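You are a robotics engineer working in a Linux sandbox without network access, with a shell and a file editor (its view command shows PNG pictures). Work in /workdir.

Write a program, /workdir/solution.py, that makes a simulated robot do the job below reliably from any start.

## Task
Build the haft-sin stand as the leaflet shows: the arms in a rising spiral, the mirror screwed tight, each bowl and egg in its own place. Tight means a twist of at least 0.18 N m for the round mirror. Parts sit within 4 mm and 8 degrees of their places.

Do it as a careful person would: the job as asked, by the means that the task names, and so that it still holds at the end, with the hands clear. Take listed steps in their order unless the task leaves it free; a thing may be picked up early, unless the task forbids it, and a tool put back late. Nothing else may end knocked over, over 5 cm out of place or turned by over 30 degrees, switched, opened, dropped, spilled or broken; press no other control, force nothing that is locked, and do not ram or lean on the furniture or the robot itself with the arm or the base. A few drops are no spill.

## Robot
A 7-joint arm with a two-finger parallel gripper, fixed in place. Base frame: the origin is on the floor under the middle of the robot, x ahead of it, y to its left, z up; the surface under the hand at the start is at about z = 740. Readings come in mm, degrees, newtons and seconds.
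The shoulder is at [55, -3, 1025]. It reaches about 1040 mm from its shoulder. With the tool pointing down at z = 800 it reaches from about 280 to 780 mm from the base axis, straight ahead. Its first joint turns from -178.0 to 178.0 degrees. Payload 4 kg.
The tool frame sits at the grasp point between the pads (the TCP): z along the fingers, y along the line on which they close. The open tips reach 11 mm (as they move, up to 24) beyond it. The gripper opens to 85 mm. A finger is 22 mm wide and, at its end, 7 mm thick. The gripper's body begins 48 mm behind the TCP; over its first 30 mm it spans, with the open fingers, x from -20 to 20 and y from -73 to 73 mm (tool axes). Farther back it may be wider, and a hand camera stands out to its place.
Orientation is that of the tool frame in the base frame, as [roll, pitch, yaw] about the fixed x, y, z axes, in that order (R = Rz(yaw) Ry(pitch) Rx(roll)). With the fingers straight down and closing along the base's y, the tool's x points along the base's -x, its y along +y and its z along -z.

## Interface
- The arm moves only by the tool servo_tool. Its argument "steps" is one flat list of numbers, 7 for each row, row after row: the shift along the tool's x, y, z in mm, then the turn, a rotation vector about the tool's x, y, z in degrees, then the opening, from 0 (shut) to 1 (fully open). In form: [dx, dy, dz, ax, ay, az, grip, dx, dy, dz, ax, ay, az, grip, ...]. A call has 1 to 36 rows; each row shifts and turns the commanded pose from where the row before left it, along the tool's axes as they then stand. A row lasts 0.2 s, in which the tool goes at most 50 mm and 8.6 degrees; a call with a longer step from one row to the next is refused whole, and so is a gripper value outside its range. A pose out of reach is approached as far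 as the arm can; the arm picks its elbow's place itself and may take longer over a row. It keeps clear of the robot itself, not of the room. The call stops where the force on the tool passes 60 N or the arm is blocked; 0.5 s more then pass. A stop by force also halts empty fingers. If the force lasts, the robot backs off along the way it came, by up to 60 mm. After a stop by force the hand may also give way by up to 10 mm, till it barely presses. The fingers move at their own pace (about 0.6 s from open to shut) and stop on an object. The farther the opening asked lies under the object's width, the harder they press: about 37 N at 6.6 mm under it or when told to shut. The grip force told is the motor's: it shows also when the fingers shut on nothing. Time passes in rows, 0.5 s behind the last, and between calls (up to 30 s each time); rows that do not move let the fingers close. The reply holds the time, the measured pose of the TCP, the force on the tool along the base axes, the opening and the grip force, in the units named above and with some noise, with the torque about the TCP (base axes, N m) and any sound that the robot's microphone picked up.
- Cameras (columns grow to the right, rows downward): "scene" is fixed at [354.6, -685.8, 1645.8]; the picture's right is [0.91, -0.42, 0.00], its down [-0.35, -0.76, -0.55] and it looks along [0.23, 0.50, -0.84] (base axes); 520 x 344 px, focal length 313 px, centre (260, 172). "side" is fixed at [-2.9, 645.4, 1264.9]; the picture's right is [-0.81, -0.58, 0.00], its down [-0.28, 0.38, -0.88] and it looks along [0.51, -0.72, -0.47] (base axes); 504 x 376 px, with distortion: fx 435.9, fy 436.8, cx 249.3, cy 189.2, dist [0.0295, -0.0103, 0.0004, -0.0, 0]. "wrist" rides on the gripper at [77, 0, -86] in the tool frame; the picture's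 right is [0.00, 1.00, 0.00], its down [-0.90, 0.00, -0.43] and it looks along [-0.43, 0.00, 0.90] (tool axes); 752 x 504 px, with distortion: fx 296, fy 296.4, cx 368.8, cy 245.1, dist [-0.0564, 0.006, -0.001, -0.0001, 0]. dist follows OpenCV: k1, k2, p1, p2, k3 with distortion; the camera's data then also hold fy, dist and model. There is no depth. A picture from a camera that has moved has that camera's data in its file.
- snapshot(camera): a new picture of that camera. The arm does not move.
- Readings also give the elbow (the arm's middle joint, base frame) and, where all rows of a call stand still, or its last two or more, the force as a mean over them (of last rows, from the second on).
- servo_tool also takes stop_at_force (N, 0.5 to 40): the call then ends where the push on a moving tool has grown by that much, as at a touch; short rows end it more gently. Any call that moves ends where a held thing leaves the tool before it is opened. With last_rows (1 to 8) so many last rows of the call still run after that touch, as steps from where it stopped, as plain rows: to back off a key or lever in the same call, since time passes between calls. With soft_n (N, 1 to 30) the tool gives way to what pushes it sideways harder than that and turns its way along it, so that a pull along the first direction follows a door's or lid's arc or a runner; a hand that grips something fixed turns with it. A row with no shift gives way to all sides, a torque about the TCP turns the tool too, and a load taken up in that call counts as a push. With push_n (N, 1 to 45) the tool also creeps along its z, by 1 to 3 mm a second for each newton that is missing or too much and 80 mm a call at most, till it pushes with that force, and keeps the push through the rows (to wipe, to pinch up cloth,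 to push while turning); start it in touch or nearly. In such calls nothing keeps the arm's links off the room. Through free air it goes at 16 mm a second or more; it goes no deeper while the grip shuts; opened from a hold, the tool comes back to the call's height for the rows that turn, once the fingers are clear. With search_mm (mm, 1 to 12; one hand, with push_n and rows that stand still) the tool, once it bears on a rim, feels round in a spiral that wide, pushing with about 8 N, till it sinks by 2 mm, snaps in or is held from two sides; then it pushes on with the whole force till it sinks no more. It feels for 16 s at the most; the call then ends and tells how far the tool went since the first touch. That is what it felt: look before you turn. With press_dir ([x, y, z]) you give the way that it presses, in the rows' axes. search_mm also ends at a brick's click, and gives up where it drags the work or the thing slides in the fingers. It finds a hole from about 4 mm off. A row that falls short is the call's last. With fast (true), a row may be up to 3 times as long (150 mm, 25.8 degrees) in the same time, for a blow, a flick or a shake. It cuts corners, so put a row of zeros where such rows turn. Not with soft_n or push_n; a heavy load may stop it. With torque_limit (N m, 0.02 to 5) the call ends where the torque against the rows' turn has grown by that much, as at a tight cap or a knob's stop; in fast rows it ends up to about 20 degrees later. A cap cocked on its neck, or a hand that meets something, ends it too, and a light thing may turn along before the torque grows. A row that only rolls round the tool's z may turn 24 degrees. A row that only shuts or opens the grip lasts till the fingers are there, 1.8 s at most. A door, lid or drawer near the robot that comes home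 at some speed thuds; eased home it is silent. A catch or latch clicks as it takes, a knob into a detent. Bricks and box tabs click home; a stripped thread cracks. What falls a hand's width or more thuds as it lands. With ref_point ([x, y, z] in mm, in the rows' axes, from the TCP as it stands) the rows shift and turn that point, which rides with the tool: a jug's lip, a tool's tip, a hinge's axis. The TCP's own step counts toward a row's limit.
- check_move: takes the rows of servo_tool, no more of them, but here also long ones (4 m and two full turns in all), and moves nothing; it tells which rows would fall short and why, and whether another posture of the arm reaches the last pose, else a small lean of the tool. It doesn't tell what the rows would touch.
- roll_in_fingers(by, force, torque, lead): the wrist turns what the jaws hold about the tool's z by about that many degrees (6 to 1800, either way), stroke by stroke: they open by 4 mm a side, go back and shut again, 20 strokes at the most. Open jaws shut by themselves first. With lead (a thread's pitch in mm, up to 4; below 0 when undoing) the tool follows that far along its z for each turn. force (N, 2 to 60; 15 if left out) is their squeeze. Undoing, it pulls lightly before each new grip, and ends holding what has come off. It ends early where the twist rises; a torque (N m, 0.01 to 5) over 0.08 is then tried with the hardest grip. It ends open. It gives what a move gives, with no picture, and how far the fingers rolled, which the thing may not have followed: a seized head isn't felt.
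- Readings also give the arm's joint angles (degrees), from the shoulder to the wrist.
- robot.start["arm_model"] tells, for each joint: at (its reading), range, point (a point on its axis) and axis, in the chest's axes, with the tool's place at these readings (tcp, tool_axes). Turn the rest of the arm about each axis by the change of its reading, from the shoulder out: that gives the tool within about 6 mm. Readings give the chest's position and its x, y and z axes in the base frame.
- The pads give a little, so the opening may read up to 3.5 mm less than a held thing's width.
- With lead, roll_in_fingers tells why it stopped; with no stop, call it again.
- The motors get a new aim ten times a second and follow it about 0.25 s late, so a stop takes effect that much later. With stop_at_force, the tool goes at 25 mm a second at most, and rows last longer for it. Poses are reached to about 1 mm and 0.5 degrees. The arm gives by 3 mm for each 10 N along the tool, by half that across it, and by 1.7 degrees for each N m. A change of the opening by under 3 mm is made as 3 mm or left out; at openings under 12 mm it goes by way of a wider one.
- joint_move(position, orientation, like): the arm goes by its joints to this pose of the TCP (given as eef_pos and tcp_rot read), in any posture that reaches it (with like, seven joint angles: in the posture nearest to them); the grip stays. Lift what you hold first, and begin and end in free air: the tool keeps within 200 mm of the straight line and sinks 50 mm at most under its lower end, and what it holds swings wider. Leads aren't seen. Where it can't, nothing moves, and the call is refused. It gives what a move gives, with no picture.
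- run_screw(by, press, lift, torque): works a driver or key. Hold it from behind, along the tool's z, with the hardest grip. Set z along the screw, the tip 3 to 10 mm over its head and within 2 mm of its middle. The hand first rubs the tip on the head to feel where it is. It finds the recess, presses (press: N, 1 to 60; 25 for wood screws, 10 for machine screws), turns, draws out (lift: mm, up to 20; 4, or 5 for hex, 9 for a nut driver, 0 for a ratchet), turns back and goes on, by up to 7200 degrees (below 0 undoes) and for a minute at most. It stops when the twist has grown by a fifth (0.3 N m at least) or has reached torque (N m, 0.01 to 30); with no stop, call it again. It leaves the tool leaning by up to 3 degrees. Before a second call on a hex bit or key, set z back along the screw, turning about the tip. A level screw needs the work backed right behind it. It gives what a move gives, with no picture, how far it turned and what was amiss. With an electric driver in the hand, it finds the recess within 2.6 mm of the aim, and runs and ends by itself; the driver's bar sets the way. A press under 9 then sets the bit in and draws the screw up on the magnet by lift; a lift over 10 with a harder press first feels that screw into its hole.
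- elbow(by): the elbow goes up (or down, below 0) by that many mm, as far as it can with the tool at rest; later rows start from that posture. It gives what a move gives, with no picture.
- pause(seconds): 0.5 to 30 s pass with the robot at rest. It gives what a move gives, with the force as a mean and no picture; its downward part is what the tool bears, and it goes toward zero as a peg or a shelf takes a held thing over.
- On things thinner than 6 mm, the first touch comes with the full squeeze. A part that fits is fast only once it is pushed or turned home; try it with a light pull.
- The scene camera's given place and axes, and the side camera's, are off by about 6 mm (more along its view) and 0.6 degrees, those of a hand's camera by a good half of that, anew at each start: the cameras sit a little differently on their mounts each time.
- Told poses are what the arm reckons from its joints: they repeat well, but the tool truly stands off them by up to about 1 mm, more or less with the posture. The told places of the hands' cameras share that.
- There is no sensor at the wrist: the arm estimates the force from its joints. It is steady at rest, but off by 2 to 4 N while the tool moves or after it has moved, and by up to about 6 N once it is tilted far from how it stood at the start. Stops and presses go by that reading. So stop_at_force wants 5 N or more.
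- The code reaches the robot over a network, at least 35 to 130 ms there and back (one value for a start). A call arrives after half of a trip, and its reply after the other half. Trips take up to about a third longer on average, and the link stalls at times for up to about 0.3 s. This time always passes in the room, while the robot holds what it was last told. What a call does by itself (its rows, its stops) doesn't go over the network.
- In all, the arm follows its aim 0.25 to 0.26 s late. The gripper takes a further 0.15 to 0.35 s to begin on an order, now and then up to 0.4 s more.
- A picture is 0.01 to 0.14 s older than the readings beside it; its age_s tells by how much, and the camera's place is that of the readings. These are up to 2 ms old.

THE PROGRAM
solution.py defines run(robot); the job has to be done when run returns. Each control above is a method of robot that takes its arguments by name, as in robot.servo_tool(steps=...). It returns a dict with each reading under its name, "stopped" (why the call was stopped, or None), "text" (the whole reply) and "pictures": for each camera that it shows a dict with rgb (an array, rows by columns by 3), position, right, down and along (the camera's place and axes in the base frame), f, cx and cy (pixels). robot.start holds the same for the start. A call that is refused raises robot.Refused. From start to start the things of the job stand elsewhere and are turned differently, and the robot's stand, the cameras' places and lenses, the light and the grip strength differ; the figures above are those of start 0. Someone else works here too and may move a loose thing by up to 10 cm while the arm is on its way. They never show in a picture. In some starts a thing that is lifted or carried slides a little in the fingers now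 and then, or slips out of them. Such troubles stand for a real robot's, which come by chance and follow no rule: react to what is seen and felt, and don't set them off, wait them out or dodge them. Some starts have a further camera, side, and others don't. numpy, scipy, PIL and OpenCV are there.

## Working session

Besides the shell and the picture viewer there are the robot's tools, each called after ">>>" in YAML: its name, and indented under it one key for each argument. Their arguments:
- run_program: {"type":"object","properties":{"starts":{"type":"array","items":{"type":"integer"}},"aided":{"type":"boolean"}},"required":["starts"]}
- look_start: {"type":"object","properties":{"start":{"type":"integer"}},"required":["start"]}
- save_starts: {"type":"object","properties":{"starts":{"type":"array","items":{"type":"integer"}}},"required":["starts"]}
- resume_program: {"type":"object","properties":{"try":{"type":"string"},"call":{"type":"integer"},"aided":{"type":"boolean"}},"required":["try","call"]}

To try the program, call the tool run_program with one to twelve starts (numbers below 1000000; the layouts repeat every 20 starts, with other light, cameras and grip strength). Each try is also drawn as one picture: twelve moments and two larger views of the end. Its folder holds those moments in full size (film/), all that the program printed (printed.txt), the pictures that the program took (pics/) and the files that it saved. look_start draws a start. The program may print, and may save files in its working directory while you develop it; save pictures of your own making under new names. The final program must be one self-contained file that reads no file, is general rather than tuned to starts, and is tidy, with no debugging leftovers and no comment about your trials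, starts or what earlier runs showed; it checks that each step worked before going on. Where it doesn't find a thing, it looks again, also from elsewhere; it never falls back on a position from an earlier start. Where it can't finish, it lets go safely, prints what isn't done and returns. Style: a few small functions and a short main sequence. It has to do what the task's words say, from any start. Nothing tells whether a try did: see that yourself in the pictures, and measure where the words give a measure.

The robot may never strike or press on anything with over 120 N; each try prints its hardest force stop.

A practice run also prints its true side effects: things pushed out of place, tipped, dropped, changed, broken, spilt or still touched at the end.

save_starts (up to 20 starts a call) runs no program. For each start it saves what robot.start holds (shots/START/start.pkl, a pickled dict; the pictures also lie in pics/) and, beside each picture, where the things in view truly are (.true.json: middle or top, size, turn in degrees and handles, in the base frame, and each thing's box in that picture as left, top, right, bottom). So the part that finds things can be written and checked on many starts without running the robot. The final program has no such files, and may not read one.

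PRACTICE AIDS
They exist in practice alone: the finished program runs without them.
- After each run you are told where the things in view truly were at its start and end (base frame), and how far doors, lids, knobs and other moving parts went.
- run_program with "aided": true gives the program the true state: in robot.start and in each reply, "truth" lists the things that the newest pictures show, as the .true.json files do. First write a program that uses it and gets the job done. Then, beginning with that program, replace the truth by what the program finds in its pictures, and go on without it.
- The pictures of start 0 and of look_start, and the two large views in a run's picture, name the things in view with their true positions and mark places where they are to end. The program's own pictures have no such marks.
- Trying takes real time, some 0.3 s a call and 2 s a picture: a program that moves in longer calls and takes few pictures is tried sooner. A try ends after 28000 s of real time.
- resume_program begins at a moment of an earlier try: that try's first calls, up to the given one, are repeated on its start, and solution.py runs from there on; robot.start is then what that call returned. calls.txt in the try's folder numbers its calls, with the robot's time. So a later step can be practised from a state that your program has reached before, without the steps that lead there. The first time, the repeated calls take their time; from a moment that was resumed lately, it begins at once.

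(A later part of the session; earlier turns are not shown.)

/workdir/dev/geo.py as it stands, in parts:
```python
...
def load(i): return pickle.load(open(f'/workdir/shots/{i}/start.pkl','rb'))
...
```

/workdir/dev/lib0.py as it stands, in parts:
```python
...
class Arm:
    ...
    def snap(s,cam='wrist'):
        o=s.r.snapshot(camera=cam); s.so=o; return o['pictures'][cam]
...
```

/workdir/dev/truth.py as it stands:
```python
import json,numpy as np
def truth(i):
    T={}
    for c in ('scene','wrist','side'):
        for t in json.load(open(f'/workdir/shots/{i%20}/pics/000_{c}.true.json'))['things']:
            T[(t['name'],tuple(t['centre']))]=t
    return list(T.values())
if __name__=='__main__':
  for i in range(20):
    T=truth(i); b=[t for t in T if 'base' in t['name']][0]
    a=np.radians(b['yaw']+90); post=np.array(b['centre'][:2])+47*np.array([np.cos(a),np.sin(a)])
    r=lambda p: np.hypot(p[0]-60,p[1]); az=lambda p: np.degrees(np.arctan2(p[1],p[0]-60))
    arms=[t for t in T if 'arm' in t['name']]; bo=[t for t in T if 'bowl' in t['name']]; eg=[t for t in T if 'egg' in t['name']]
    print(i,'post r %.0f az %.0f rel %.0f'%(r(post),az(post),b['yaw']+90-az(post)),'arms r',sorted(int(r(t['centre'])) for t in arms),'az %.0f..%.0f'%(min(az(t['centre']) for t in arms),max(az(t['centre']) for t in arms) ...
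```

View /workdir/dev/a.png

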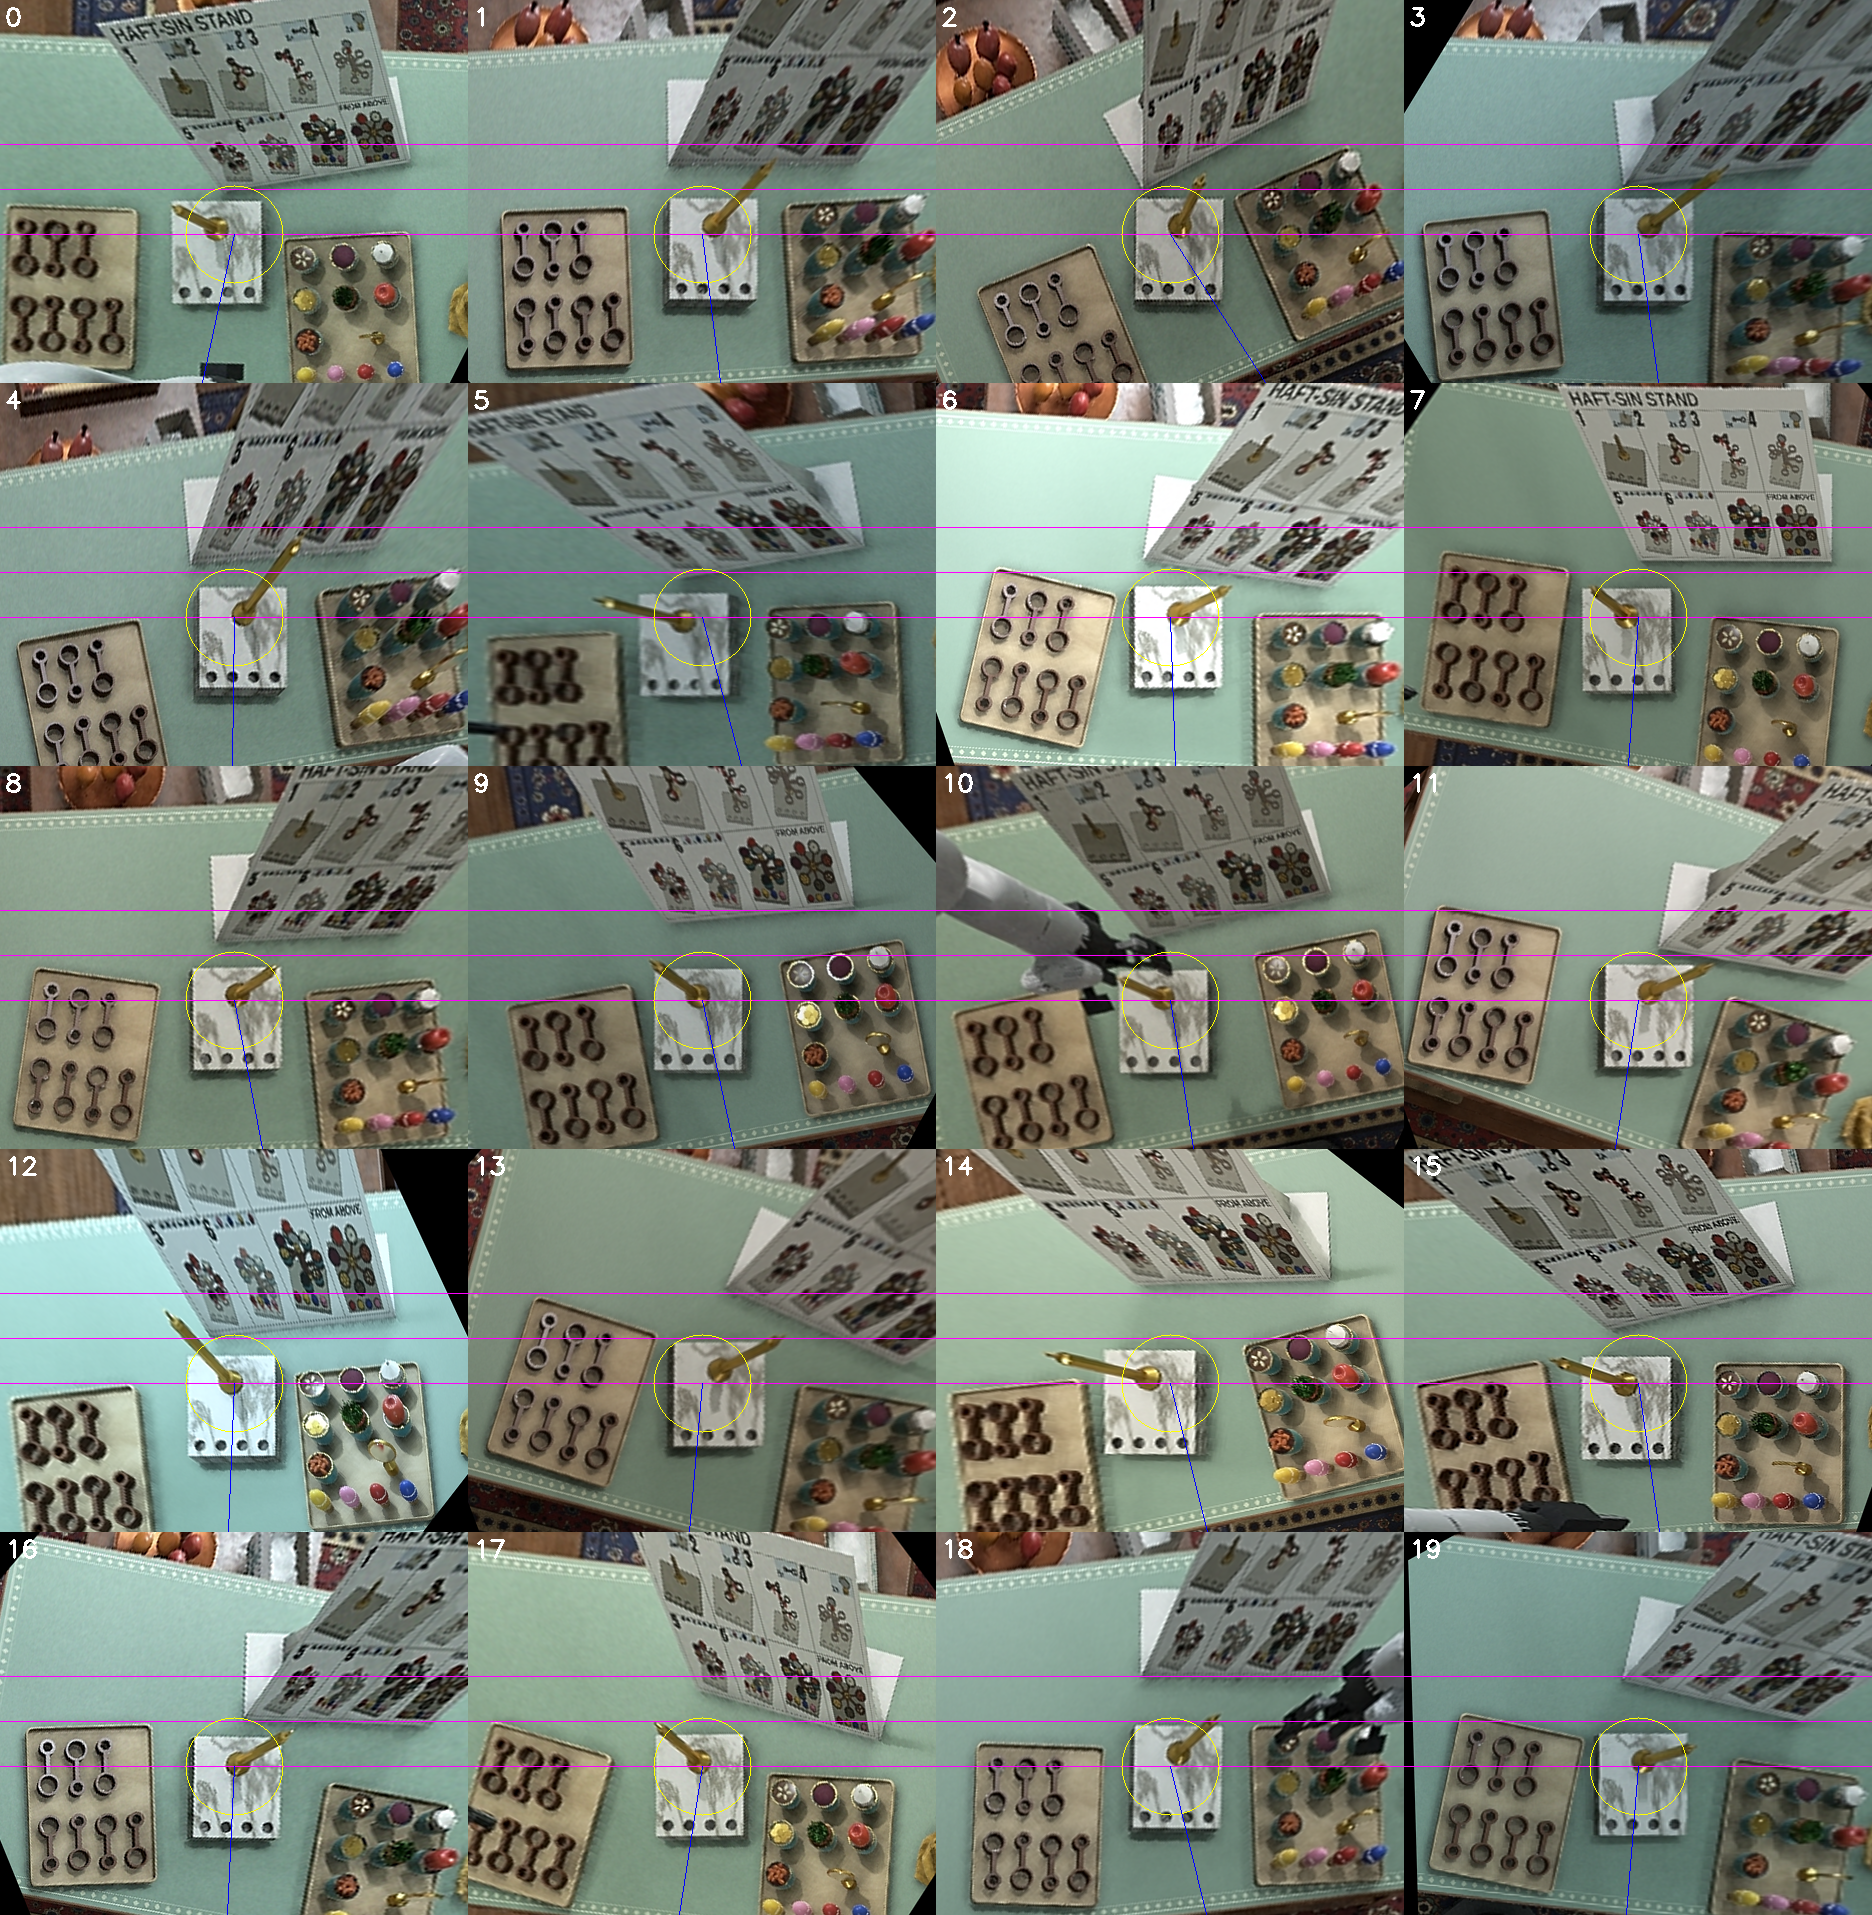

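```bash
cd /workdir/dev; python3 - <<'EOF'
from truth import truth
from geo import load
import numpy as np
for i in range(20):
    T=truth(i); s=load(i)
    print(i,sorted({(t['name'][:9],t['centre'][2]) for t in T if 'bowl' not in t['name']}), s['eef_pos'], s['tcp_rot'], s['joint angles'], s['chest position'], list(s['pictures']))
m=load(0)['arm_model']; print(m)
print({k:v for k,v in load(3)['pictures']['wrist'].items() if k!='rgb'})
EOF
```

```text
0 [('marble ba', 814.0), ('red paint', 773.0), ('ring arm', 753.0)] [290.3, -356.5, 1029.6] [-180.0, 0.0, 180.0] [-57.3, 16.9, 0.0, 89.4, 0.0, 73.7, -122.7] [-0.0, 0.0, 1024.8] ['scene', 'wrist', 'side']
1 [('marble ba', 814.0), ('red paint', 773.0), ('ring arm', 753.0)] [542.0, 37.0, 1005.7] [-180.0, 0.0, 180.0] [-25.9, 35.1, -53.2, 79.5, 28.0, 79.0, 152.6] [0.2, -0.1, 1024.8] ['scene', 'wrist', 'side']
2 [('marble ba', 814.0), ('red paint', 773.0), ('ring arm', 753.0)] [457.1, 53.8, 1038.9] [179.9, 0.0, -179.9] [-36.1, 25.0, -64.1, 90.9, 22.7, 78.4, 149.7] [0.0, 0.0, 1024.9] ['scene', 'wrist', 'side']
3 [('marble ba', 814.0), ('red paint', 773.0), ('ring arm', 753.0)] [453.4, -71.3, 1042.5] [179.8, 0.0, 179.7] [15.0, 14.1, 32.9, 92.8, -8.0, 75.5, -161.1] [-0.1, 0.1, 1024.9] ['scene', 'wrist', 'side']
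4 [('marble ba', 814.0), ('red paint', 773.0), ('ring arm', 753.0)] [312.4, -371.1, 1024.0] [180.0, 0.0, 180.0] [-55.5, 20.3, 0.6, 85.5, -0.2, 74.1, -123.9] [-0.1, -0.1, 1024.6] ['scene', 'wrist', 'side']
5 [('marble ba', 814.0), ('red paint', 773.0), ('ring arm', 753.0)] [267.8, 450.7, 997.7] [180.0, 0.0, -180.0] [65.3, 27.6, 0.3, 79.1, -0.2, 73.3, 115.1] [-0.0, 0.1, 1024.9] ['scene', 'wrist', 'side']
6 [('marble ba', 814.0), ('red paint', 773.0), ('ring arm', 753.0)] [452.9, 27.8, 1069.7] [-180.0, 0.0, -180.0] [129.1, -39.5, 83.1, 90.6, 39.2, 93.9, 135.3] [-0.1, -0.1, 1024.9] ['scene', 'wrist', 'side']
7 [('marble ba', 814.0), ('red paint', 773.0), ('ring arm', 753.0)] [163.1, 429.9, 1082.0] [-179.9, 0.0, -180.0] [77.5, 17.9, 1.6, 78.2, -0.5, 84.0, 104.2] [-0.0, -0.0, 1024.9] ['scene', 'wrist', 'side']
8 [('marble ba', 814.0), ('red paint', 773.0), ('ring arm', 753.0)] [459.7, 10.3, 1056.2] [-180.0, 0.0, -180.0] [-47.1, 43.7, -95.8, 88.4, 43.7, 95.1, 134.0] [-0.0, 0.1, 1024.9] ['scene', 'wrist', 'side']
9 [('marble ba', 814.0), ('red paint', 773.0), ('ring arm', 753.0)] [431.0, 282.8, 1014.8] [180.0, 0.0, 180.0] [26.5, 24.1, -16.2, 82.7, 6.8, 74.2, 136.7] [0.1, 0.0, 1024.7] ['scene', 'wrist', 'side']
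10 [('marble ba', 814.0), ('red paint', 773.0), ('ring arm', 753.0)] [528.9, -123.2, 988.0] [-180.0, 0.0, -180.0] [11.4, 30.2, 42.6, 83.8, -20.8, 74.0, -146.9] [0.1, 0.2, 1024.9] ['scene', 'wrist', 'side']
11 [('marble ba', 814.0), ('red paint', 773.0), ('ring arm', 753.0)] [512.0, -182.5, 1040.8] [180.0, 0.0, -179.9] [-0.6, 27.0, 35.3, 76.1, -15.3, 81.6, -144.8] [0.0, -0.1, 1024.7] ['scene', 'wrist', 'side']
12 [('marble ba', 814.0), ('red paint', 773.0), ('ring arm', 753.0)] [455.2, 65.7, 1047.1] [180.0, 0.0, -180.0] [-34.4, 24.7, -64.4, 89.8, 22.5, 79.8, 148.0] [-0.0, 0.1, 1024.8] ['scene', 'wrist', 'side']
13 [('marble ba', 814.0), ('red paint', 773.0), ('ring arm', 753.0)] [393.9, -234.7, 992.6] [180.0, 0.0, 180.0] [-19.6, 16.8, 20.6, 97.7, -6.3, 66.7, -138.1] [0.1, -0.1, 1024.7] ['scene', 'wrist', 'side']
14 [('marble ba', 814.0), ('red paint', 773.0), ('ring arm', 753.0)] [153.8, 407.3, 1070.7] [-180.0, 0.1, -180.0] [77.5, 14.8, 0.8, 84.6, -0.1, 80.6, 103.3] [-0.0, -0.0, 1024.9] ['scene', 'wrist', 'side']
15 [('marble ba', 814.0), ('red paint', 773.0), ('ring arm', 753.0)] [440.0, -46.0, 1072.7] [180.0, 0.1, 179.9] [116.0, -38.4, 81.5, 92.1, 38.0, 93.5, 146.0] [-0.0, 0.0, 1024.7] ['scene', 'wrist', 'side']
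16 [('marble ba', 814.0), ('red paint', 773.0), ('ring arm', 753.0)] [496.3, 94.8, 1014.1] [180.0, 0.0, 180.0] [-19.5, 28.1, -49.4, 86.0, 21.7, 75.8, 148.1] [0.1, 0.3, 1024.8] ['scene', 'wrist', 'side']
17 [('marble ba', 814.0), ('red paint', 773.0), ('ring arm', 753.0)] [236.6, 346.9, 1056.8] [180.0, 0.0, 180.0] [62.0, 11.4, -1.0, 91.6, 0.2, 76.9, 116.9] [-0.0, 0.0, 1024.9] ['scene', 'wrist', 'side']
18 [('marble ba', 814.0), ('red paint', 773.0), ('ring arm', 753.0)] [427.1, 73.7, 1085.9] [180.0, 0.1, -180.0] [-42.5, 28.2, -84.1, 88.2, 28.1, 88.8, 138.6] [-0.1, 0.1, 1024.7] ['scene', 'wrist', 'side']
19 [('marble ba', 814.0), ('red paint', 773.0), ('ring arm', 753.0)] [289.5, -312.5, 990.8] [-180.0, 0.0, 180.0] [-53.6, 14.1, 0.4, 100.8, -0.1, 65.1, -125.9] [0.1, 0.1, 1024.7] ['scene', 'wrist', 'side']
{'at': [-57.25, 16.94, 0.05, 89.35, -0.04, 73.7, -122.67], 'range': [[-175.0, 175.0], [-126.0, 126.0], [-175.0, 175.0], [2.0, 145.0], [-175.0, 175.0], [-117.0, 117.0], [-175.0, 175.0]], 'point': [[60.0, 0.0, -128.4], [55.5, -2.9, 0.0], [83.3, -57.9, 201.2], [121.8, -106.0, 402.5], [235.2, -270.9, 344.0], [290.3, -356.4, 314.3], [290.5, -356.3, 146.8]], 'axis': [[0.0, 0.0, 1.0], [0.8411, 0.5409, 0.0], [-0.1576, 0.2451, -0.9566], [0.8415, 0.5402, -0.0002], [-0.5185, 0.8077, 0.2806], [0.8416, 0.5401, 0.0003], [-0.0003, -0.0002, 1.0]], 'slides': [False, False, False, False, False, False, False], 'tcp': [290.5, -356.3, 4.8], 'tool_axes': [[-1.0, -0.0003, -0.0003], [-0.0003, 1.0, 0.0002], [0.0003, 0.0002, -1.0]]}
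{'position': array([ 375.9,  -71.1, 1128.2]), 'right': array([0.0035, 1.    , 0.002 ]), 'down': array([ 0.9031, -0.004 ,  0.4295]), 'along': array([ 4.295e-01,  2.000e-04, -9.031e-01]), 'f': 296.0, 'cx': 368.8, 'cy': 245.1, 'fy': 296.4, 'dist': array([-0.0564,  0.006 , -0.001 , -0.0001,  0.    ]), 'model': 'radial', 'age_s': 0.048}
```

```bash
mkdir -p /workdir/dev/src; cd /workdir/dev/src; cat > a_geometry.py <<'EOF'
"""Builds the haft-sin stand: seven arms in a spiral, the mirror, seven bowls and four eggs.

Everything is found with the wrist camera, by fitting the outlines of the parts to its pictures.
Lengths are in mm and angles in degrees. A pose is a 4 x 4 matrix; a part's origin is at its foot.
"""
from dataclasses import dataclass
from functools import lru_cache

import cv2
import numpy as np
from numpy.linalg import inv, norm
from scipy.optimize import least_squares, linear_sum_assignment
from scipy.spatial.transform import Rotation

TABLE, TRAY, SLAB, COLLAR, STUD_TOP = 740.0, 746.0, 762.0, 776.0, 887.0  # heights
ARM_HEIGHT, ARM_LENGTH = 14.0, 82.0
UP = np.array([0.0, 0.0, 1.0])


class Trouble(Exception):
    """A step did not work."""


# ---------------------------------------------------------------- geometry

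def unit(deg):
    a = np.radians(deg)
    return np.stack([np.cos(a), np.sin(a), 0 * a], -1)


def wrap(deg):
    return (deg + 180) % 360 - 180


def heading(v):
    return np.degrees(np.arctan2(v[1], v[0]))


def turn(axes, deg):
    return Rotation.from_euler(axes, deg, degrees=True).as_matrix()


def frame(position, rotation=np.eye(3)):
    pose = np.eye(4)
    pose[:3, :3], pose[:3, 3] = rotation, position
    return pose


def upright(x, y, z, yaw=0.0):
    return frame([x, y, z], turn("z", yaw))


def lifted(pose, height):
    return frame(pose[:3, 3] + height * UP, pose[:3, :3])


def pointing(yaw, lean=0.0):
    """The tool down, with its camera toward yaw and its fingertips swung that way by lean."""
    return turn("xyz", [180, -lean, yaw])


def apply(pose, points):
    return points @ pose[:3, :3].T + pose[:3, 3]


def clearance(points, solids):
    """Least distance from points to upright cylinders (x, y, radius, top); negative inside."""
    points = points[points[:, 2] < solids[:, 3].max() + 15]
    side = np.hypot(points[:, :1] - solids[:, 0], points[:, 1:2] - solids[:, 1]) - solids[:, 2]
    over = points[:, 2:] - solids[:, 3]
    outside = np.hypot(np.maximum(side, 0), np.maximum(over, 0))
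    return (outside + np.minimum(np.maximum(side, over), 0)).min(initial=15)

EOF
cat > c_hand.py <<'EOF'

# ---------------------------------------------------------------- the hand

def tip_reach(width):
    """How far the fingertips stand beyond the TCP at this opening."""
    return np.sqrt(57 ** 2 - (width / 2 - 5.2) ** 2) - 32.3


def box(low, high, step):
    axes = [np.linspace(a, b, int(np.ceil((b - a) / step)) + 1) for a, b in zip(low, high)]
    points = np.stack(np.meshgrid(*axes), -1).reshape(-1, 3)
    return points[((points == low) | (points == high)).any(1)]


@lru_cache
def finger_boxes(width):
    g, t = width / 2, tip_reach(width)
    boxes = [box([-11, g, t - 38], [11, g + 7, t], 6), box([-11, g + 7, t - 38], [11, g + 14, t - 6], 8),
             box([-19.5, g, t - 56], [19.5, g + 15, t - 38], 10)]
    for y, z in np.linspace([g + 31, t - 41], [71, -92], 7):
        boxes.append(box([-14, y - 16, z], [14, y, z], 8))
    return boxes + [b * [1, -1, 1] for b in boxes]


@lru_cache
def hand_points(width):
    """Points on the fingers, the palm, the camera and the wrist, in the tool frame."""
    body = [box([-20, -40, -95], [20, 40, -48], 12), box([-55, -16, -128], [-32, 16, -82], 12),
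            box([64, -15, -122], [100, 15, -82], 12), box([38, 0, -125], [64, 0, -105], 10),
            box([40, -47, -170], [82, 47, -128], 20)]
    wrist = [38 * unit(np.arange(0, 360, 20)) - z * UP for z in (92, 110, 140, 180, 230)]
    return np.vstack(finger_boxes(width) + body + wrist)


class Hand:
    """Moves the arm and keeps its last readings."""

    def __init__(self, robot):
        self.robot = robot
        self.shoulder = np.array([60, 0, 1024.8])
        self.upper, self.fore, self.wrist = 420.75, 314.44, 309.5
        self.read(robot.start)
        self.aim, self.opening = self.pose, (85.0 if robot.start["grasp_force"] < 5 else 0.0)

    def read(self, reply):
        self.reply, self.width = reply, reply["grip_width"]
        self.pose = frame(reply["eef_pos"], turn("xyz", reply["tcp_rot"]))
        return not reply["stopped"]

    def polar(self, pose):
        """Radius, azimuth and height about the first joint, then roll, pitch and yaw from the azimuth."""
        v = pose[:3, 3] - self.shoulder
        roll, pitch, yaw = Rotation.from_matrix(pose[:3, :3]).as_euler("xyz", degrees=True)
        return np.array([norm(v[:2]), heading(v), pose[2, 3], roll % 360, pitch, wrap(yaw - heading(v))])

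    def from_polar(self, radius, azimuth, z, roll=180, pitch=0, yaw=0):
        position = self.shoulder * [1, 1, 0] + radius * unit(azimuth) + z * UP
        return frame(position, turn("xyz", [roll, pitch, yaw + azimuth]))

    def posture(self, pose, spare=5.0):
        """Joint angles with the elbow straight up, or None where the pose is out of range."""
        v = pose[:3, 3] - self.wrist * pose[:3, 2] - self.shoulder
        far, a, b = norm(v), self.upper, self.fore
        if not 280 < far < a + b - spare:
            return None
        elbow = np.arccos((far ** 2 - a ** 2 - b ** 2) / (2 * a * b))
        lift = np.arctan2(norm(v[:2]), v[2]) - np.arctan2(b * np.sin(elbow), a + b * np.cos(elbow))
        forearm = turn("ZY", [heading(v), np.degrees(lift + elbow)])
        roll, bend, spin = Rotation.from_matrix(forearm.T @ pose[:3, :3]).as_euler("ZYZ", degrees=True)
        angles = [heading(v), np.degrees(lift), 0.0, np.degrees(elbow), -roll, bend, wrap(180 - spin)]
        return angles if bend < 115 - spare and abs(angles[6]) < 173 - spare else None

    def eased(self, pose):
        """The pose itself if it is in range, else the same with the wrist tipped toward the robot."""
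        for tip in range(45):
            swing = Rotation.from_rotvec(tip * unit(self.polar(pose)[1] - 90), degrees=True).as_matrix()
            tipped = frame(pose[:3, 3], swing @ pose[:3, :3])
            if self.posture(tipped, 1.5):
                return tipped
        raise Trouble("a pose is out of reach")

    def fly(self, pose):
        """One move by the joints."""
        pose = self.eased(pose)
        angles = Rotation.from_matrix(pose[:3, :3]).as_euler("xyz", degrees=True)
        done = self.read(self.robot.joint_move(position=pose[:3, 3].tolist(), orientation=angles.tolist(),
                                               like=[float(a) for a in self.posture(pose, 1.5)]))
        self.aim = pose if done else self.pose
        if not done:
            raise Trouble("a move was stopped: " + self.reply["stopped"])

    def travel(self, goal, height):
        """Up to this height of the TCP, across, and down to the goal, turning the hand near the robot."""
        start, end = self.polar(self.aim), self.polar(goal)
        route = [start, start.copy(), end.copy(), end]
        route[1][2], route[2][2] = max(height, start[2]), max(height, end[2])
        if abs(end[5] - start[5]) > 30 and max(abs(start[4]), abs(end[4])) > 4:
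            route[2:2] = [np.r_[min(p[0], 480), p[1:]] for p in route[1:3]]
        for a, b in zip(route, route[1:]):
            count = int(np.ceil(np.max(abs(b - a) / [150, 25, 120, 20, 20, 70]) - 0.01))
            for point in np.linspace(a, b, count + 1)[1:]:
                self.fly(self.from_polar(*point))

    def servo(self, rows, **options):
        steps = [float(v) for row in rows for v in (*row, self.opening / 85)]
        return self.read(self.robot.servo_tool(steps=steps, **options))

    def slide(self, goal, step=25.0, **options):
        """A straight move to a pose; False if it was stopped on the way."""
        way = inv(self.aim) @ goal
        swing = Rotation.from_matrix(way[:3, :3]).as_rotvec(degrees=True)
        count = int(np.clip(np.ceil(max(norm(way[:3, 3]) / step, norm(swing) / 4)), 1, 36))
        one = Rotation.from_rotvec(swing / count, degrees=True)
        rows = [[*(one ** -k).apply(way[:3, 3] / count), *swing / count] for k in range(count)]
        done = self.servo(rows, **options)
        self.aim = goal if done else self.pose
        return done

    def jaws(self, width):
        self.opening = width
        self.servo([[0] * 6])
        return self.width

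EOF
cat > ../logf.py <<'EOF'
def log(h,tag):
    r=h.reply; known=('time_s','eef_pos','tcp_rot','ft_force','ft_torque','grip_width','grasp_force','joint angles','elbow','chest position','chest axes','mean force')
    print(tag,r['time_s'],r['eef_pos'],r['tcp_rot'],'F',r['ft_force'],'T',r['ft_torque'],'w',r['grip_width'],[l[:150] for l in r['text'].split('\n') if l.split(':')[0] not in known and 'joints allow' not in l])
EOF
cd /workdir; cat dev/src/a_geometry.py dev/src/c_hand.py dev/logf.py > solution.py; cat >> solution.py <<'EOF'
def grasp(x,low,yaw,lean,width):
    R=pointing(yaw,lean); tip=np.array([x,0,low+11*abs(np.sin(np.radians(lean)))])
    return frame(tip-tip_reach(width)*R[:,2],R)
def twist(h,n):
    t=[]
    for k in range(n): h.read(h.robot.pause(seconds=.5)); t.append(h.reply['ft_torque'][2])
    return np.mean(t)
def run(robot):
    h=Hand(robot); snap=lambda: robot.snapshot(camera='wrist')
    post=np.array([628.1,-98.3,0]); g=grasp(0,8,0,0,28); front=182.2
    at=lambda z,yaw: upright(*post[:2],z,yaw)@g
    h.fly(at(894,137)); h.slide(at(874,137),step=2,stop_at_force=6); log(h,'touch')
    free=[]; total=0; step=20; tight=False
    for k in range(14):
        done=0
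        while done<179 and not tight:
            a=h.reply['tcp_rot'][2]; d=min(step,180-done)
            ok=h.servo([[0,0,0,0,0,d/3]]*3,push_n=4,torque_limit=.35); d=wrap(a-h.reply['tcp_rot'][2]); done+=d; total+=d
            t=h.reply['ft_torque'][2]
            if len(free)<12: free.append(twist(h,2)); continue
            base=np.mean(free)
            if not ok or t>base+.12 or step<20:
                t=twist(h,8); print('total %.0f yaw %.1f base %.2f twist %.2f z %.1f'%(total,h.reply['tcp_rot'][2],base,t-base,h.pose[2,3]),ok)
                step=4 if t-base>.08 else 20; tight=t-base>.3
        h.aim=h.pose; z=h.pose[2,3]-g[2,3]; h.jaws(56); h.slide(lifted(h.aim,82)); snap()
        if tight: break
        h.fly(at(z+82,137)); h.slide(at(z,137)); h.jaws(0)
    print(free)
    # bowls and eggs
    slots=[upright(*post[:2],776+14*k,front+k*360/7) for k in range(7)]
    solids=[[*apply(s,np.array([x,0,0.]))[:2],r,s[2,3]+14] for s in slots for x,r in [(0,17),(82,23.5)]+[(x,5) for x in range(20,60,7)]]+[[*post[:2],27,953]]
    B=[(487,-386,57),(566,-292,33),(391,-308,41),(582,-464,60),(495,-472,61),(574,-378,40),(478.5,-300.5,36)]
    E=[(318,-298,-23),(336,-499,23),(330,-432,-69),(324,-365,69)]
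    S=upright(*post[:2],752,front)
    jobs=[(upright(x,y,746),slots[k]@frame([82,0,7]),21,56,66,[(28,32),(22,t)]) for k,(x,y,t) in enumerate(B)]+[(upright(x,y,746),S@frame([137,e,0]),20,35,44,[(17.5,38),(12,54)]) for x,y,e in E]
    for n,(p,q,low,w,gap,sol) in enumerate(jobs):
        tray=np.array([[*j[0][:2,3],r,746+t] for j in jobs[n+1:] for r,t in j[5]]+[[0,0,1,0]])
        def best(p,S):
            c=[(min(clearance(apply(p@grasp(0,low,y,0,w),hand_points(gap)),np.array(S)),10)-.003*abs(wrap(heading((p@grasp(0,low,y,0,w))[:,0])-90)),y) for y in range(0,360,10) if h.posture(lifted(p@grasp(0,low,y,0,w),25))]
            print('clear',max(c)); return p@grasp(0,low,max(c)[1],0,w)
        a=best(p,tray); b=best(q,solids)
        h.travel(lifted(a,70),1010); h.jaws(gap); snap(); h.slide(a,stop_at_force=10); h.jaws(0); log(h,'grip %d'%n)
        h.slide(lifted(a,60)); snap(); h.travel(lifted(b,25),1010); snap()
        ok=h.slide(lifted(b,-4),step=2,stop_at_force=10); log(h,'down %.1f'%(h.pose[2,3]-b[2,3]))
        if h.pose[2,3]-b[2,3]>2.5:
            h.servo([[0]*6]*3,push_n=8,search_mm=5); log(h,'search %.1f'%(h.pose[2,3]-b[2,3])); h.aim=h.pose
        snap(); h.jaws(gap); log(h,'open'); h.slide(lifted(h.aim,60)); snap()
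        solids+=[[*q[:2,3],r,q[2,3]+t] for r,t in sol]
    h.travel(h.from_polar(480,-10,1080),1010); snap()
EOF
```

```text
(no output)
```

>>> resume_program:
  try: "008_start0"
  call: 105

```text
start 0: the program ran to its end; ended at 1562 s after 846 calls; force stops 0; side effects: none; picture: runs/018_start0/film.png
truly, at the start (base frame, mm): marble base middle [578.0, -100.0, 814.0], turned -88.0 degrees; ring arm middle [412.0, 252.0, 753.0], turned 180.0 degrees; ring arm middle [410.0, 189.0, 753.0], turned 0.0 degrees; ring arm middle [412.0, 126.0, 753.0], turned 180.0 degrees; ring arm middle [410.0, 315.0, 753.0], turned 0.0 degrees; ring arm middle [577.0, 315.0, 753.0], turned 180.0 degrees; ring arm middle [574.0, 252.0, 753.0], turned 0.0 degrees; ring arm middle [576.0, 188.0, 753.0], turned 180.0 degrees; small bowl of garlic middle [582.0, -464.0, 776.0], turned -85.0 degrees; small bowl of wheat sprouts middle [487.0, -386.0, 774.0], turned -85.0 degrees; small bowl of samanu pudding middle [566.0, -292.0, 762.0], turned -85.0 degrees; small bowl of senjed berries middle [391.0, -308.0, 766.0], turned -85.0 degrees; small bowl of apple middle [495.0, -472.0, 776.0], turned -85.0 degrees; small bowl of sumac middle [574.0, -378.0, 766.0], turned -85.0 degrees; small bowl of coins middle [479.0, -300.0, 764.0], turned -85.0 degrees; red painted egg middle [330.0, -432.0, 773.0], turned -85.0 degrees
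truly, at the end (base frame, mm): marble base middle [577.0, -90.0, 814.0], turned -100.0 degrees; ring arm middle [583.0, -92.0, 783.0], turned 171.0 degrees; ring arm middle [594.0, -129.0, 797.0], turned -138.0 degrees; ring arm middle [629.0, -143.0, 811.0], turned -86.0 degrees; ring arm middle [662.0, -125.0, 825.0], turned -36.0 degrees; ring arm middle [669.0, -88.0, 839.0], turned 15.0 degrees; ring arm middle [644.0, -59.0, 853.0], turned 66.0 degrees; ring arm middle [605.0, -61.0, 867.0], turned 118.0 degrees; small bowl of garlic middle [700.0, -127.0, 862.0], turned -118.0 degrees; small bowl of wheat sprouts middle [541.0, -102.0, 818.0], turned 60.0 degrees; small bowl of samanu pudding middle [567.0, -156.0, 817.0], turned -72.0 degrees; small bowl of senjed berries middle [644.0, -174.0, 838.0], turned 141.0 degrees; small bowl of apple middle [696.0, -58.0, 876.0], turned -117.0 degrees; small bowl of sumac middle [638.0, -15.0, 880.0], turned -65.0 degrees; small bowl of coins middle [569.0, -32.0, 892.0], turned -24.0 degrees; red painted egg middle [483.0, -33.0, 789.0], turned -42.0 degrees
 the commanded pose now lies on the row's line, as far along as the tool got"]
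search 9.9 1372.0 [485.3, -77.7, 805.3] [-179.8, 0.3, 152.1] F [0.4, -3.1, 8.7] T [0.0, 0.19, 0.01] w 34.8 ['the tool went since the first touch: [-5.5, 2.7, -0.2]']
open 1373.7 [485.6, -78.0, 805.3] [-179.8, 0.3, 152.1] F [2.5, -1.1, -1.6] T [0.07, 0.36, 0.13] w 44.8 []
clear (np.float64(10.0), 90)
clear (np.float64(5.114826328768431), 50)
grip 8 1393.0 [336.3, -498.9, 789.6] [-179.9, 0.0, 89.9] F [1.1, 0.1, -0.7] T [-0.02, 0.21, 0.22] w 34.8 []
down 10.4 1419.6 [492.4, -126.5, 805.8] [-180.0, 0.1, -127.7] F [1.0, -1.2, 0.8] T [0.08, 0.34, 0.16] w 34.8 ["stopped in row 12: the force on the tool changed by as much as was asked; the commanded pose now lies on the row's line, as far along as the tool got"]
search 10.0 1436.8 [487.4, -123.7, 805.4] [-179.7, -0.1, -127.7] F [0.0, -3.8, 6.9] T [-0.1, 0.21, 0.16] w 34.8 ['the tool went since the first touch: [-4.9, 2.6, -0.1]']
open 1438.5 [487.3, -123.5, 805.5] [-179.7, -0.1, -127.7] F [1.9, -1.1, -1.1] T [-0.06, 0.14, 0.2] w 43.6 []
clear (np.float64(10.0), 90)
clear (np.float64(6.268778739752068), 310)
grip 9 1467.6 [330.1, -432.4, 789.5] [-180.0, 0.0, 90.1] F [2.9, -1.3, -1.2] T [0.13, 0.45, 0.11] w 34.8 []
down 10.3 1482.7 [488.9, -34.5, 805.7] [179.9, 0.2, 132.2] F [0.8, -0.8, 0.3] T [0.05, -0.01, 0.28] w 34.8 ["stopped in row 12: the force on the tool changed by as much as was asked; the commanded pose now lies on the row's line, as far along as the tool got"]
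search 10.2 1499.7 [483.5, -33.0, 805.6] [-179.9, 0.3, 132.1] F [-0.3, -4.5, 6.9] T [-0.1, 0.41, -0.03] w 34.8 ['the tool went since the first touch: [-5.6, 1.4, 0.0]']
open 1501.2 [483.4, -32.6, 805.6] [-179.9, 0.3, 132.2] F [1.7, -1.4, -1.4] T [0.01, 0.45, 0.14] w 44.8 []
clear (np.float64(10.0), 90)
clear (np.float64(8.71240071182948), 240)
grip 10 1518.4 [323.9, -365.2, 790.1] [179.9, 0.0, 90.0] F [1.2, -1.3, -0.3] T [0.21, 0.3, 0.05] w 34.8 []
down 10.5 1533.4 [494.1, -173.0, 805.9] [180.0, 0.1, 62.5] F [0.9, -0.6, -0.8] T [0.02, 0.15, 0.12] w 34.8 ["stopped in row 12: the force on the tool changed by as much as was asked; the commanded pose now lies on the row's line, as far along as the tool got"]
search 8.7 1550.5 [494.5, -179.3, 804.1] [179.8, -0.2, 61.7] F [1.1, -1.8, 7.5] T [-0.08, 0.08, 0.04] w 34.4 ['the tool went since the first touch: [0.3, -6.3, -1.8]']
open 1552.4 [494.2, -179.0, 804.2] [179.8, -0.1, 61.7] F [1.0, -1.6, 0.2] T [0.0, 0.06, 0.18] w 43.6 []
```

```bash
cd /workdir; cut -c1-200 runs/018_start0/printed.txt | head -75
```

```text
touch 264.4 [628.6, -98.4, 909.9] [179.9, 0.1, 136.7] F [1.0, -0.3, -0.2] T [-0.06, 0.14, 0.26] w 28.0 ["stopped in row 10: the force on the tool changed by as much as was asked; the commanded pose no
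total 279 yaw 36.9 base 0.16 twist 0.10 z 909.2 False
total 283 yaw 33.1 base 0.16 twist -0.10 z 909.2 True
total 759 yaw 97.0 base 0.16 twist 0.11 z 907.4 True
total 763 yaw 93.0 base 0.16 twist 0.11 z 907.2 True
total 767 yaw 89.2 base 0.16 twist 0.10 z 906.5 True
total 771 yaw 85.2 base 0.16 twist -0.04 z 906.2 True
total 1099 yaw 116.8 base 0.16 twist 0.12 z 905.5 True
total 1103 yaw 113.1 base 0.16 twist -0.12 z 905.5 True
total 1439 yaw -42.5 base 0.16 twist 0.04 z 904.6 True
total 1453 yaw 123.0 base 0.16 twist -0.26 z 904.6 False
total 1459 yaw 117.3 base 0.16 twist -0.04 z 904.6 False
total 1473 yaw 103.5 base 0.16 twist -0.02 z 904.5 False
total 1493 yaw 83.3 base 0.16 twist -0.03 z 904.5 True
total 1501 yaw 75.6 base 0.16 twist 0.06 z 904.5 False
total 1503 yaw 74.4 base 0.16 twist -0.04 z 904.5 False
total 1514 yaw 63.5 base 0.16 twist -0.03 z 904.5 False
total 1517 yaw 61.2 base 0.16 twist -0.11 z 904.5 False
total 1520 yaw 58.9 base 0.16 twist -0.23 z 904.5 False
total 1523 yaw 55.7 base 0.16 twist -0.04 z 904.5 False
total 1529 yaw 50.4 base 0.16 twist 0.01 z 904.5 False
total 1534 yaw 46.0 base 0.16 twist -0.21 z 904.5 False
total 1536 yaw 44.0 base 0.16 twist -0.05 z 904.5 False
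total 1540 yaw 41.1 base 0.16 twist -0.21 z 904.5 False
total 1542 yaw 39.1 base 0.16 twist -0.13 z 904.5 False
total 1546 yaw 35.8 base 0.16 twist -0.18 z 904.5 False
total 1550 yaw 32.1 base 0.16 twist -0.19 z 904.5 False
total 1554 yaw 28.6 base 0.16 twist -0.02 z 904.5 False
total 1558 yaw 24.7 base 0.16 twist -0.16 z 904.5 False
total 1561 yaw 22.2 base 0.16 twist -0.14 z 904.5 False
total 1563 yaw 20.1 base 0.16 twist -0.23 z 904.5 False
total 1564 yaw 19.1 base 0.16 twist -0.15 z 904.6 False
total 1565 yaw 17.9 base 0.16 twist -0.09 z 904.7 False
total 1567 yaw 15.9 base 0.16 twist 0.04 z 904.8 False
total 1568 yaw 15.1 base 0.16 twist -0.04 z 904.8 False
total 1571 yaw 12.3 base 0.16 twist -0.01 z 904.9 False
total 1574 yaw 9.9 base 0.16 twist -0.14 z 905.0 False
total 1575 yaw 8.3 base 0.16 twist -0.13 z 905.1 False
total 1577 yaw 6.6 base 0.16 twist -0.12 z 905.1 False
total 1578 yaw 5.4 base 0.16 twist -0.03 z 905.2 False
total 1579 yaw 5.0 base 0.16 twist -0.07 z 905.3 False
total 1579 yaw 4.3 base 0.16 twist -0.09 z 905.4 False
total 1580 yaw 3.1 base 0.16 twist -0.01 z 905.5 False
total 1581 yaw 2.5 base 0.16 twist -0.05 z 905.6 False
total 1583 yaw 0.9 base 0.16 twist -0.01 z 905.8 False
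total 1585 yaw -1.2 base 0.16 twist -0.01 z 905.9 False
total 1586 yaw -2.7 base 0.16 twist 0.16 z 906.0 False
total 1588 yaw -4.1 base 0.16 twist 0.42 z 906.0 False
[np.float64(0.185), np.float64(-0.02), np.float64(0.28), np.float64(0.155), np.float64(0.225), np.float64(0.21000000000000002), np.float64(0.165), np.float64(0.18), np.float64(0.31), np.float64(0.005)
clear (np.float64(10.0), 90)
clear (np.float64(7.329694302364229), 50)
grip 0 972.7 [486.8, -386.2, 787.1] [179.8, -0.1, 89.8] F [0.4, -0.6, 0.9] T [-0.02, 0.04, 0.1] w 55.6 []
down 7.1 998.5 [546.3, -101.3, 831.0] [-179.9, -0.1, -127.7] F [1.3, -0.9, 0.1] T [0.03, 0.19, 0.16] w 55.6 ["stopped in row 14: the force on the tool changed by as much as was asked; the commanded po
search 7.2 1015.7 [540.0, -103.1, 831.1] [-179.7, 0.1, -127.4] F [0.4, -2.4, 7.4] T [0.11, 0.15, 0.04] w 55.6 ['the tool went since the first touch: [-6.1, -1.8, 0.1]']
open 1017.3 [539.9, -103.0, 831.0] [-179.7, 0.1, -127.4] F [0.7, -0.8, -1.2] T [0.07, 0.09, 0.04] w 66.4 []
clear (np.float64(10.0), 90)
clear (np.float64(7.715408588078433), 230)
grip 1 1043.9 [565.7, -292.2, 787.0] [-179.9, -0.2, 89.9] F [1.0, -0.4, -0.1] T [-0.14, 0.31, 0.23] w 55.6 []
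down 7.1 1055.4 [579.5, -164.4, 845.0] [180.0, 0.1, 103.6] F [-0.1, -0.7, 0.0] T [-0.23, 0.1, 0.1] w 55.6 ["stopped in row 14: the force on the tool changed by as much as was asked; the commanded pose
search 6.8 1072.6 [574.3, -161.8, 844.7] [179.7, 0.5, 103.3] F [0.8, -4.4, 6.4] T [-0.04, 0.24, 0.28] w 55.6 ['the tool went since the first touch: [-5.5, 3.0, -0.1]']
open 1074.2 [574.0, -161.6, 844.7] [179.7, 0.4, 103.3] F [1.5, -2.0, -0.6] T [0.06, 0.21, 0.24] w 66.4 []
clear (np.float64(9.94), 110)
clear (np.float64(7.4114657309356735), 50)
grip 2 1089.2 [390.9, -307.9, 787.1] [179.9, -0.1, 109.8] F [2.0, -1.7, 0.1] T [-0.01, 0.25, 0.02] w 55.2 []
down 7.2 1110.0 [649.1, -177.5, 859.1] [179.9, 0.0, -24.9] F [-0.1, -1.3, -0.6] T [0.09, 0.09, 0.08] w 55.2 ["stopped in row 14: the force on the tool changed by as much as was asked; the commanded po
search 7.3 1127.2 [644.8, -173.9, 859.2] [179.8, -0.3, -24.9] F [-0.8, -3.3, 7.7] T [-0.08, 0.18, 0.24] w 55.2 ['the tool went since the first touch: [-4.5, 3.9, 0.0]']
open 1128.9 [644.7, -173.7, 859.2] [179.8, -0.3, -24.9] F [1.1, -1.0, -0.4] T [-0.16, 0.07, 0.15] w 66.4 []
clear (np.float64(9.91), 60)
clear (np.float64(7.565751445221415), 50)
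grip 3 1147.3 [581.7, -464.2, 787.3] [180.0, -0.2, 60.1] F [1.1, -0.4, -0.6] T [-0.03, 0.14, 0.4] w 55.2 []
down 7.4 1161.5 [703.2, -131.0, 873.3] [179.9, 0.0, 26.6] F [0.9, -0.1, -0.5] T [-0.07, 0.22, 0.12] w 55.2 ["stopped in row 15: the force on the tool changed by as much as was asked; the commanded pos
search 7.3 1178.7 [699.6, -127.3, 873.2] [179.6, 0.1, 26.6] F [-1.4, -2.3, 7.6] T [-0.17, 0.26, 0.05] w 55.2 ['the tool went since the first touch: [-3.9, 3.8, 0.0]']
open 1180.8 [699.6, -127.3, 873.2] [179.6, 0.1, 26.6] F [1.5, -0.1, -0.8] T [-0.09, 0.13, 0.05] w 66.0 []
clear (np.float64(10.0), 90)
clear (np.float64(7.763851124073625), 30)
```

View /workdir/runs/018_start0/film.png

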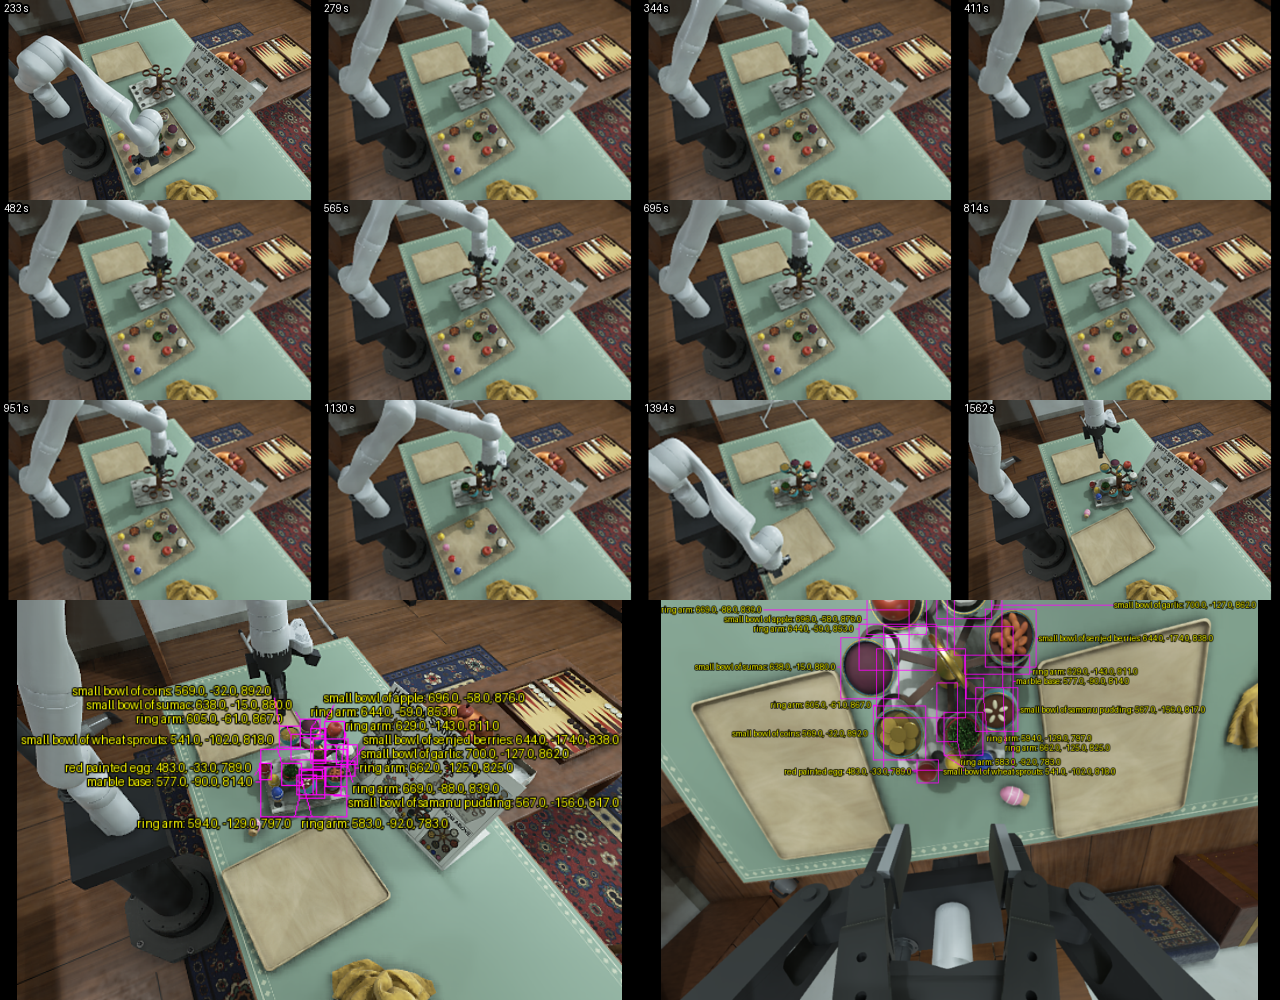

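```bash
cd /workdir; grep -n "snapshot\|joint_move" runs/018_start0/calls.txt | sed -n 20,60p | tr '\n' ';'
```

```text
53:53 130.9 s joint_move;57:57 143.4 s joint_move;58:58 144.4 s joint_move;63:63 167.3 s joint_move;65:65 170.3 s joint_move;69:69 189.4 s joint_move;70:70 190.4 s joint_move;75:75 201.6 s joint_move;77:77 204.6 s joint_move;81:81 212.3 s joint_move;82:82 213.3 s joint_move;88:88 224.0 s joint_move;89:89 224.1 s snapshot;90:90 226.8 s joint_move;91:91 228.1 s joint_move;92:92 228.2 s snapshot;93:93 233.4 s joint_move;94:94 233.5 s snapshot;95:95 238.7 s joint_move;96:96 244.1 s joint_move;100:100 251.2 s snapshot;102:102 253.1 s snapshot;103:103 256.8 s joint_move;104:104 257.8 s joint_move;105:105 257.8 s snapshot;106:106 261.5 s joint_move;137:137 297.4 s snapshot;138:138 306.4 s joint_move;175:175 349.7 s snapshot;176:176 358.7 s joint_move;190:190 375.6 s snapshot;191:191 384.6 s joint_move;205:205 401.9 s snapshot;206:206 410.9 s joint_move;255:255 466.7 s snapshot;256:256 475.7 s joint_move;270:270 492.5 s snapshot;271:271 501.5 s joint_move;302:302 537.4 s snapshot;303:303 546.4 s joint_move;325:325 572.6 s snapshot;
```

```bash
cd /workdir; cat > dev/testhead.py <<'EOF'
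def grasp(x,low,yaw,lean,width):
    R=pointing(yaw,lean); tip=np.array([x,0,low+11*abs(np.sin(np.radians(lean)))])
    return frame(tip-tip_reach(width)*R[:,2],R)
def twist(h,n):
    t=[]
    for k in range(n): h.read(h.robot.pause(seconds=.5)); t.append(h.reply['ft_torque'][2])
    return np.mean(t)
EOF
cat dev/src/a_geometry.py dev/src/c_hand.py dev/logf.py dev/testhead.py > solution.py; cat >> solution.py <<'EOF'
def run(robot):
    h=Hand(robot); snap=lambda: robot.snapshot(camera='wrist'); h.opening=40
    post=np.array([628.1,-98.3,0]); g=grasp(0,40,0,0,6)
    at=lambda z,yaw: upright(*post[:2],z,yaw)@g
    h.fly(at(874+60,137)); h.slide(at(874,137)); h.jaws(0); log(h,'grip'); print('t',twist(h,12))
    for j in range(11):
        h.servo([[0,0,0,0,0,5/3]]*3); t=twist(h,12); print('yaw %.1f twist %.2f w %.1f'%(h.reply['tcp_rot'][2],t,h.width))
    h.jaws(30); print('open yaw %.1f twist %.2f'%(h.reply['tcp_rot'][2],twist(h,12))); log(h,'o')
    h.jaws(0); print('shut twist %.2f'%twist(h,12))
    for j in range(4):
        h.servo([[0,0,0,0,0,.7]]*3); t=twist(h,12); print('yaw %.1f twist %.2f w %.1f'%(h.reply['tcp_rot'][2],t,h.width))
    for j in range(8):
        h.servo([[0,0,0,0,0,-1]]*3); t=twist(h,8); print('yaw %.1f twist %.2f w %.1f'%(h.reply['tcp_rot'][2],t,h.width))
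    h.jaws(30); print('open yaw %.1f twist %.2f'%(h.reply['tcp_rot'][2],twist(h,12)))
    h.aim=h.pose; h.slide(lifted(h.aim,60))
EOF
```

```text
(no output)
```

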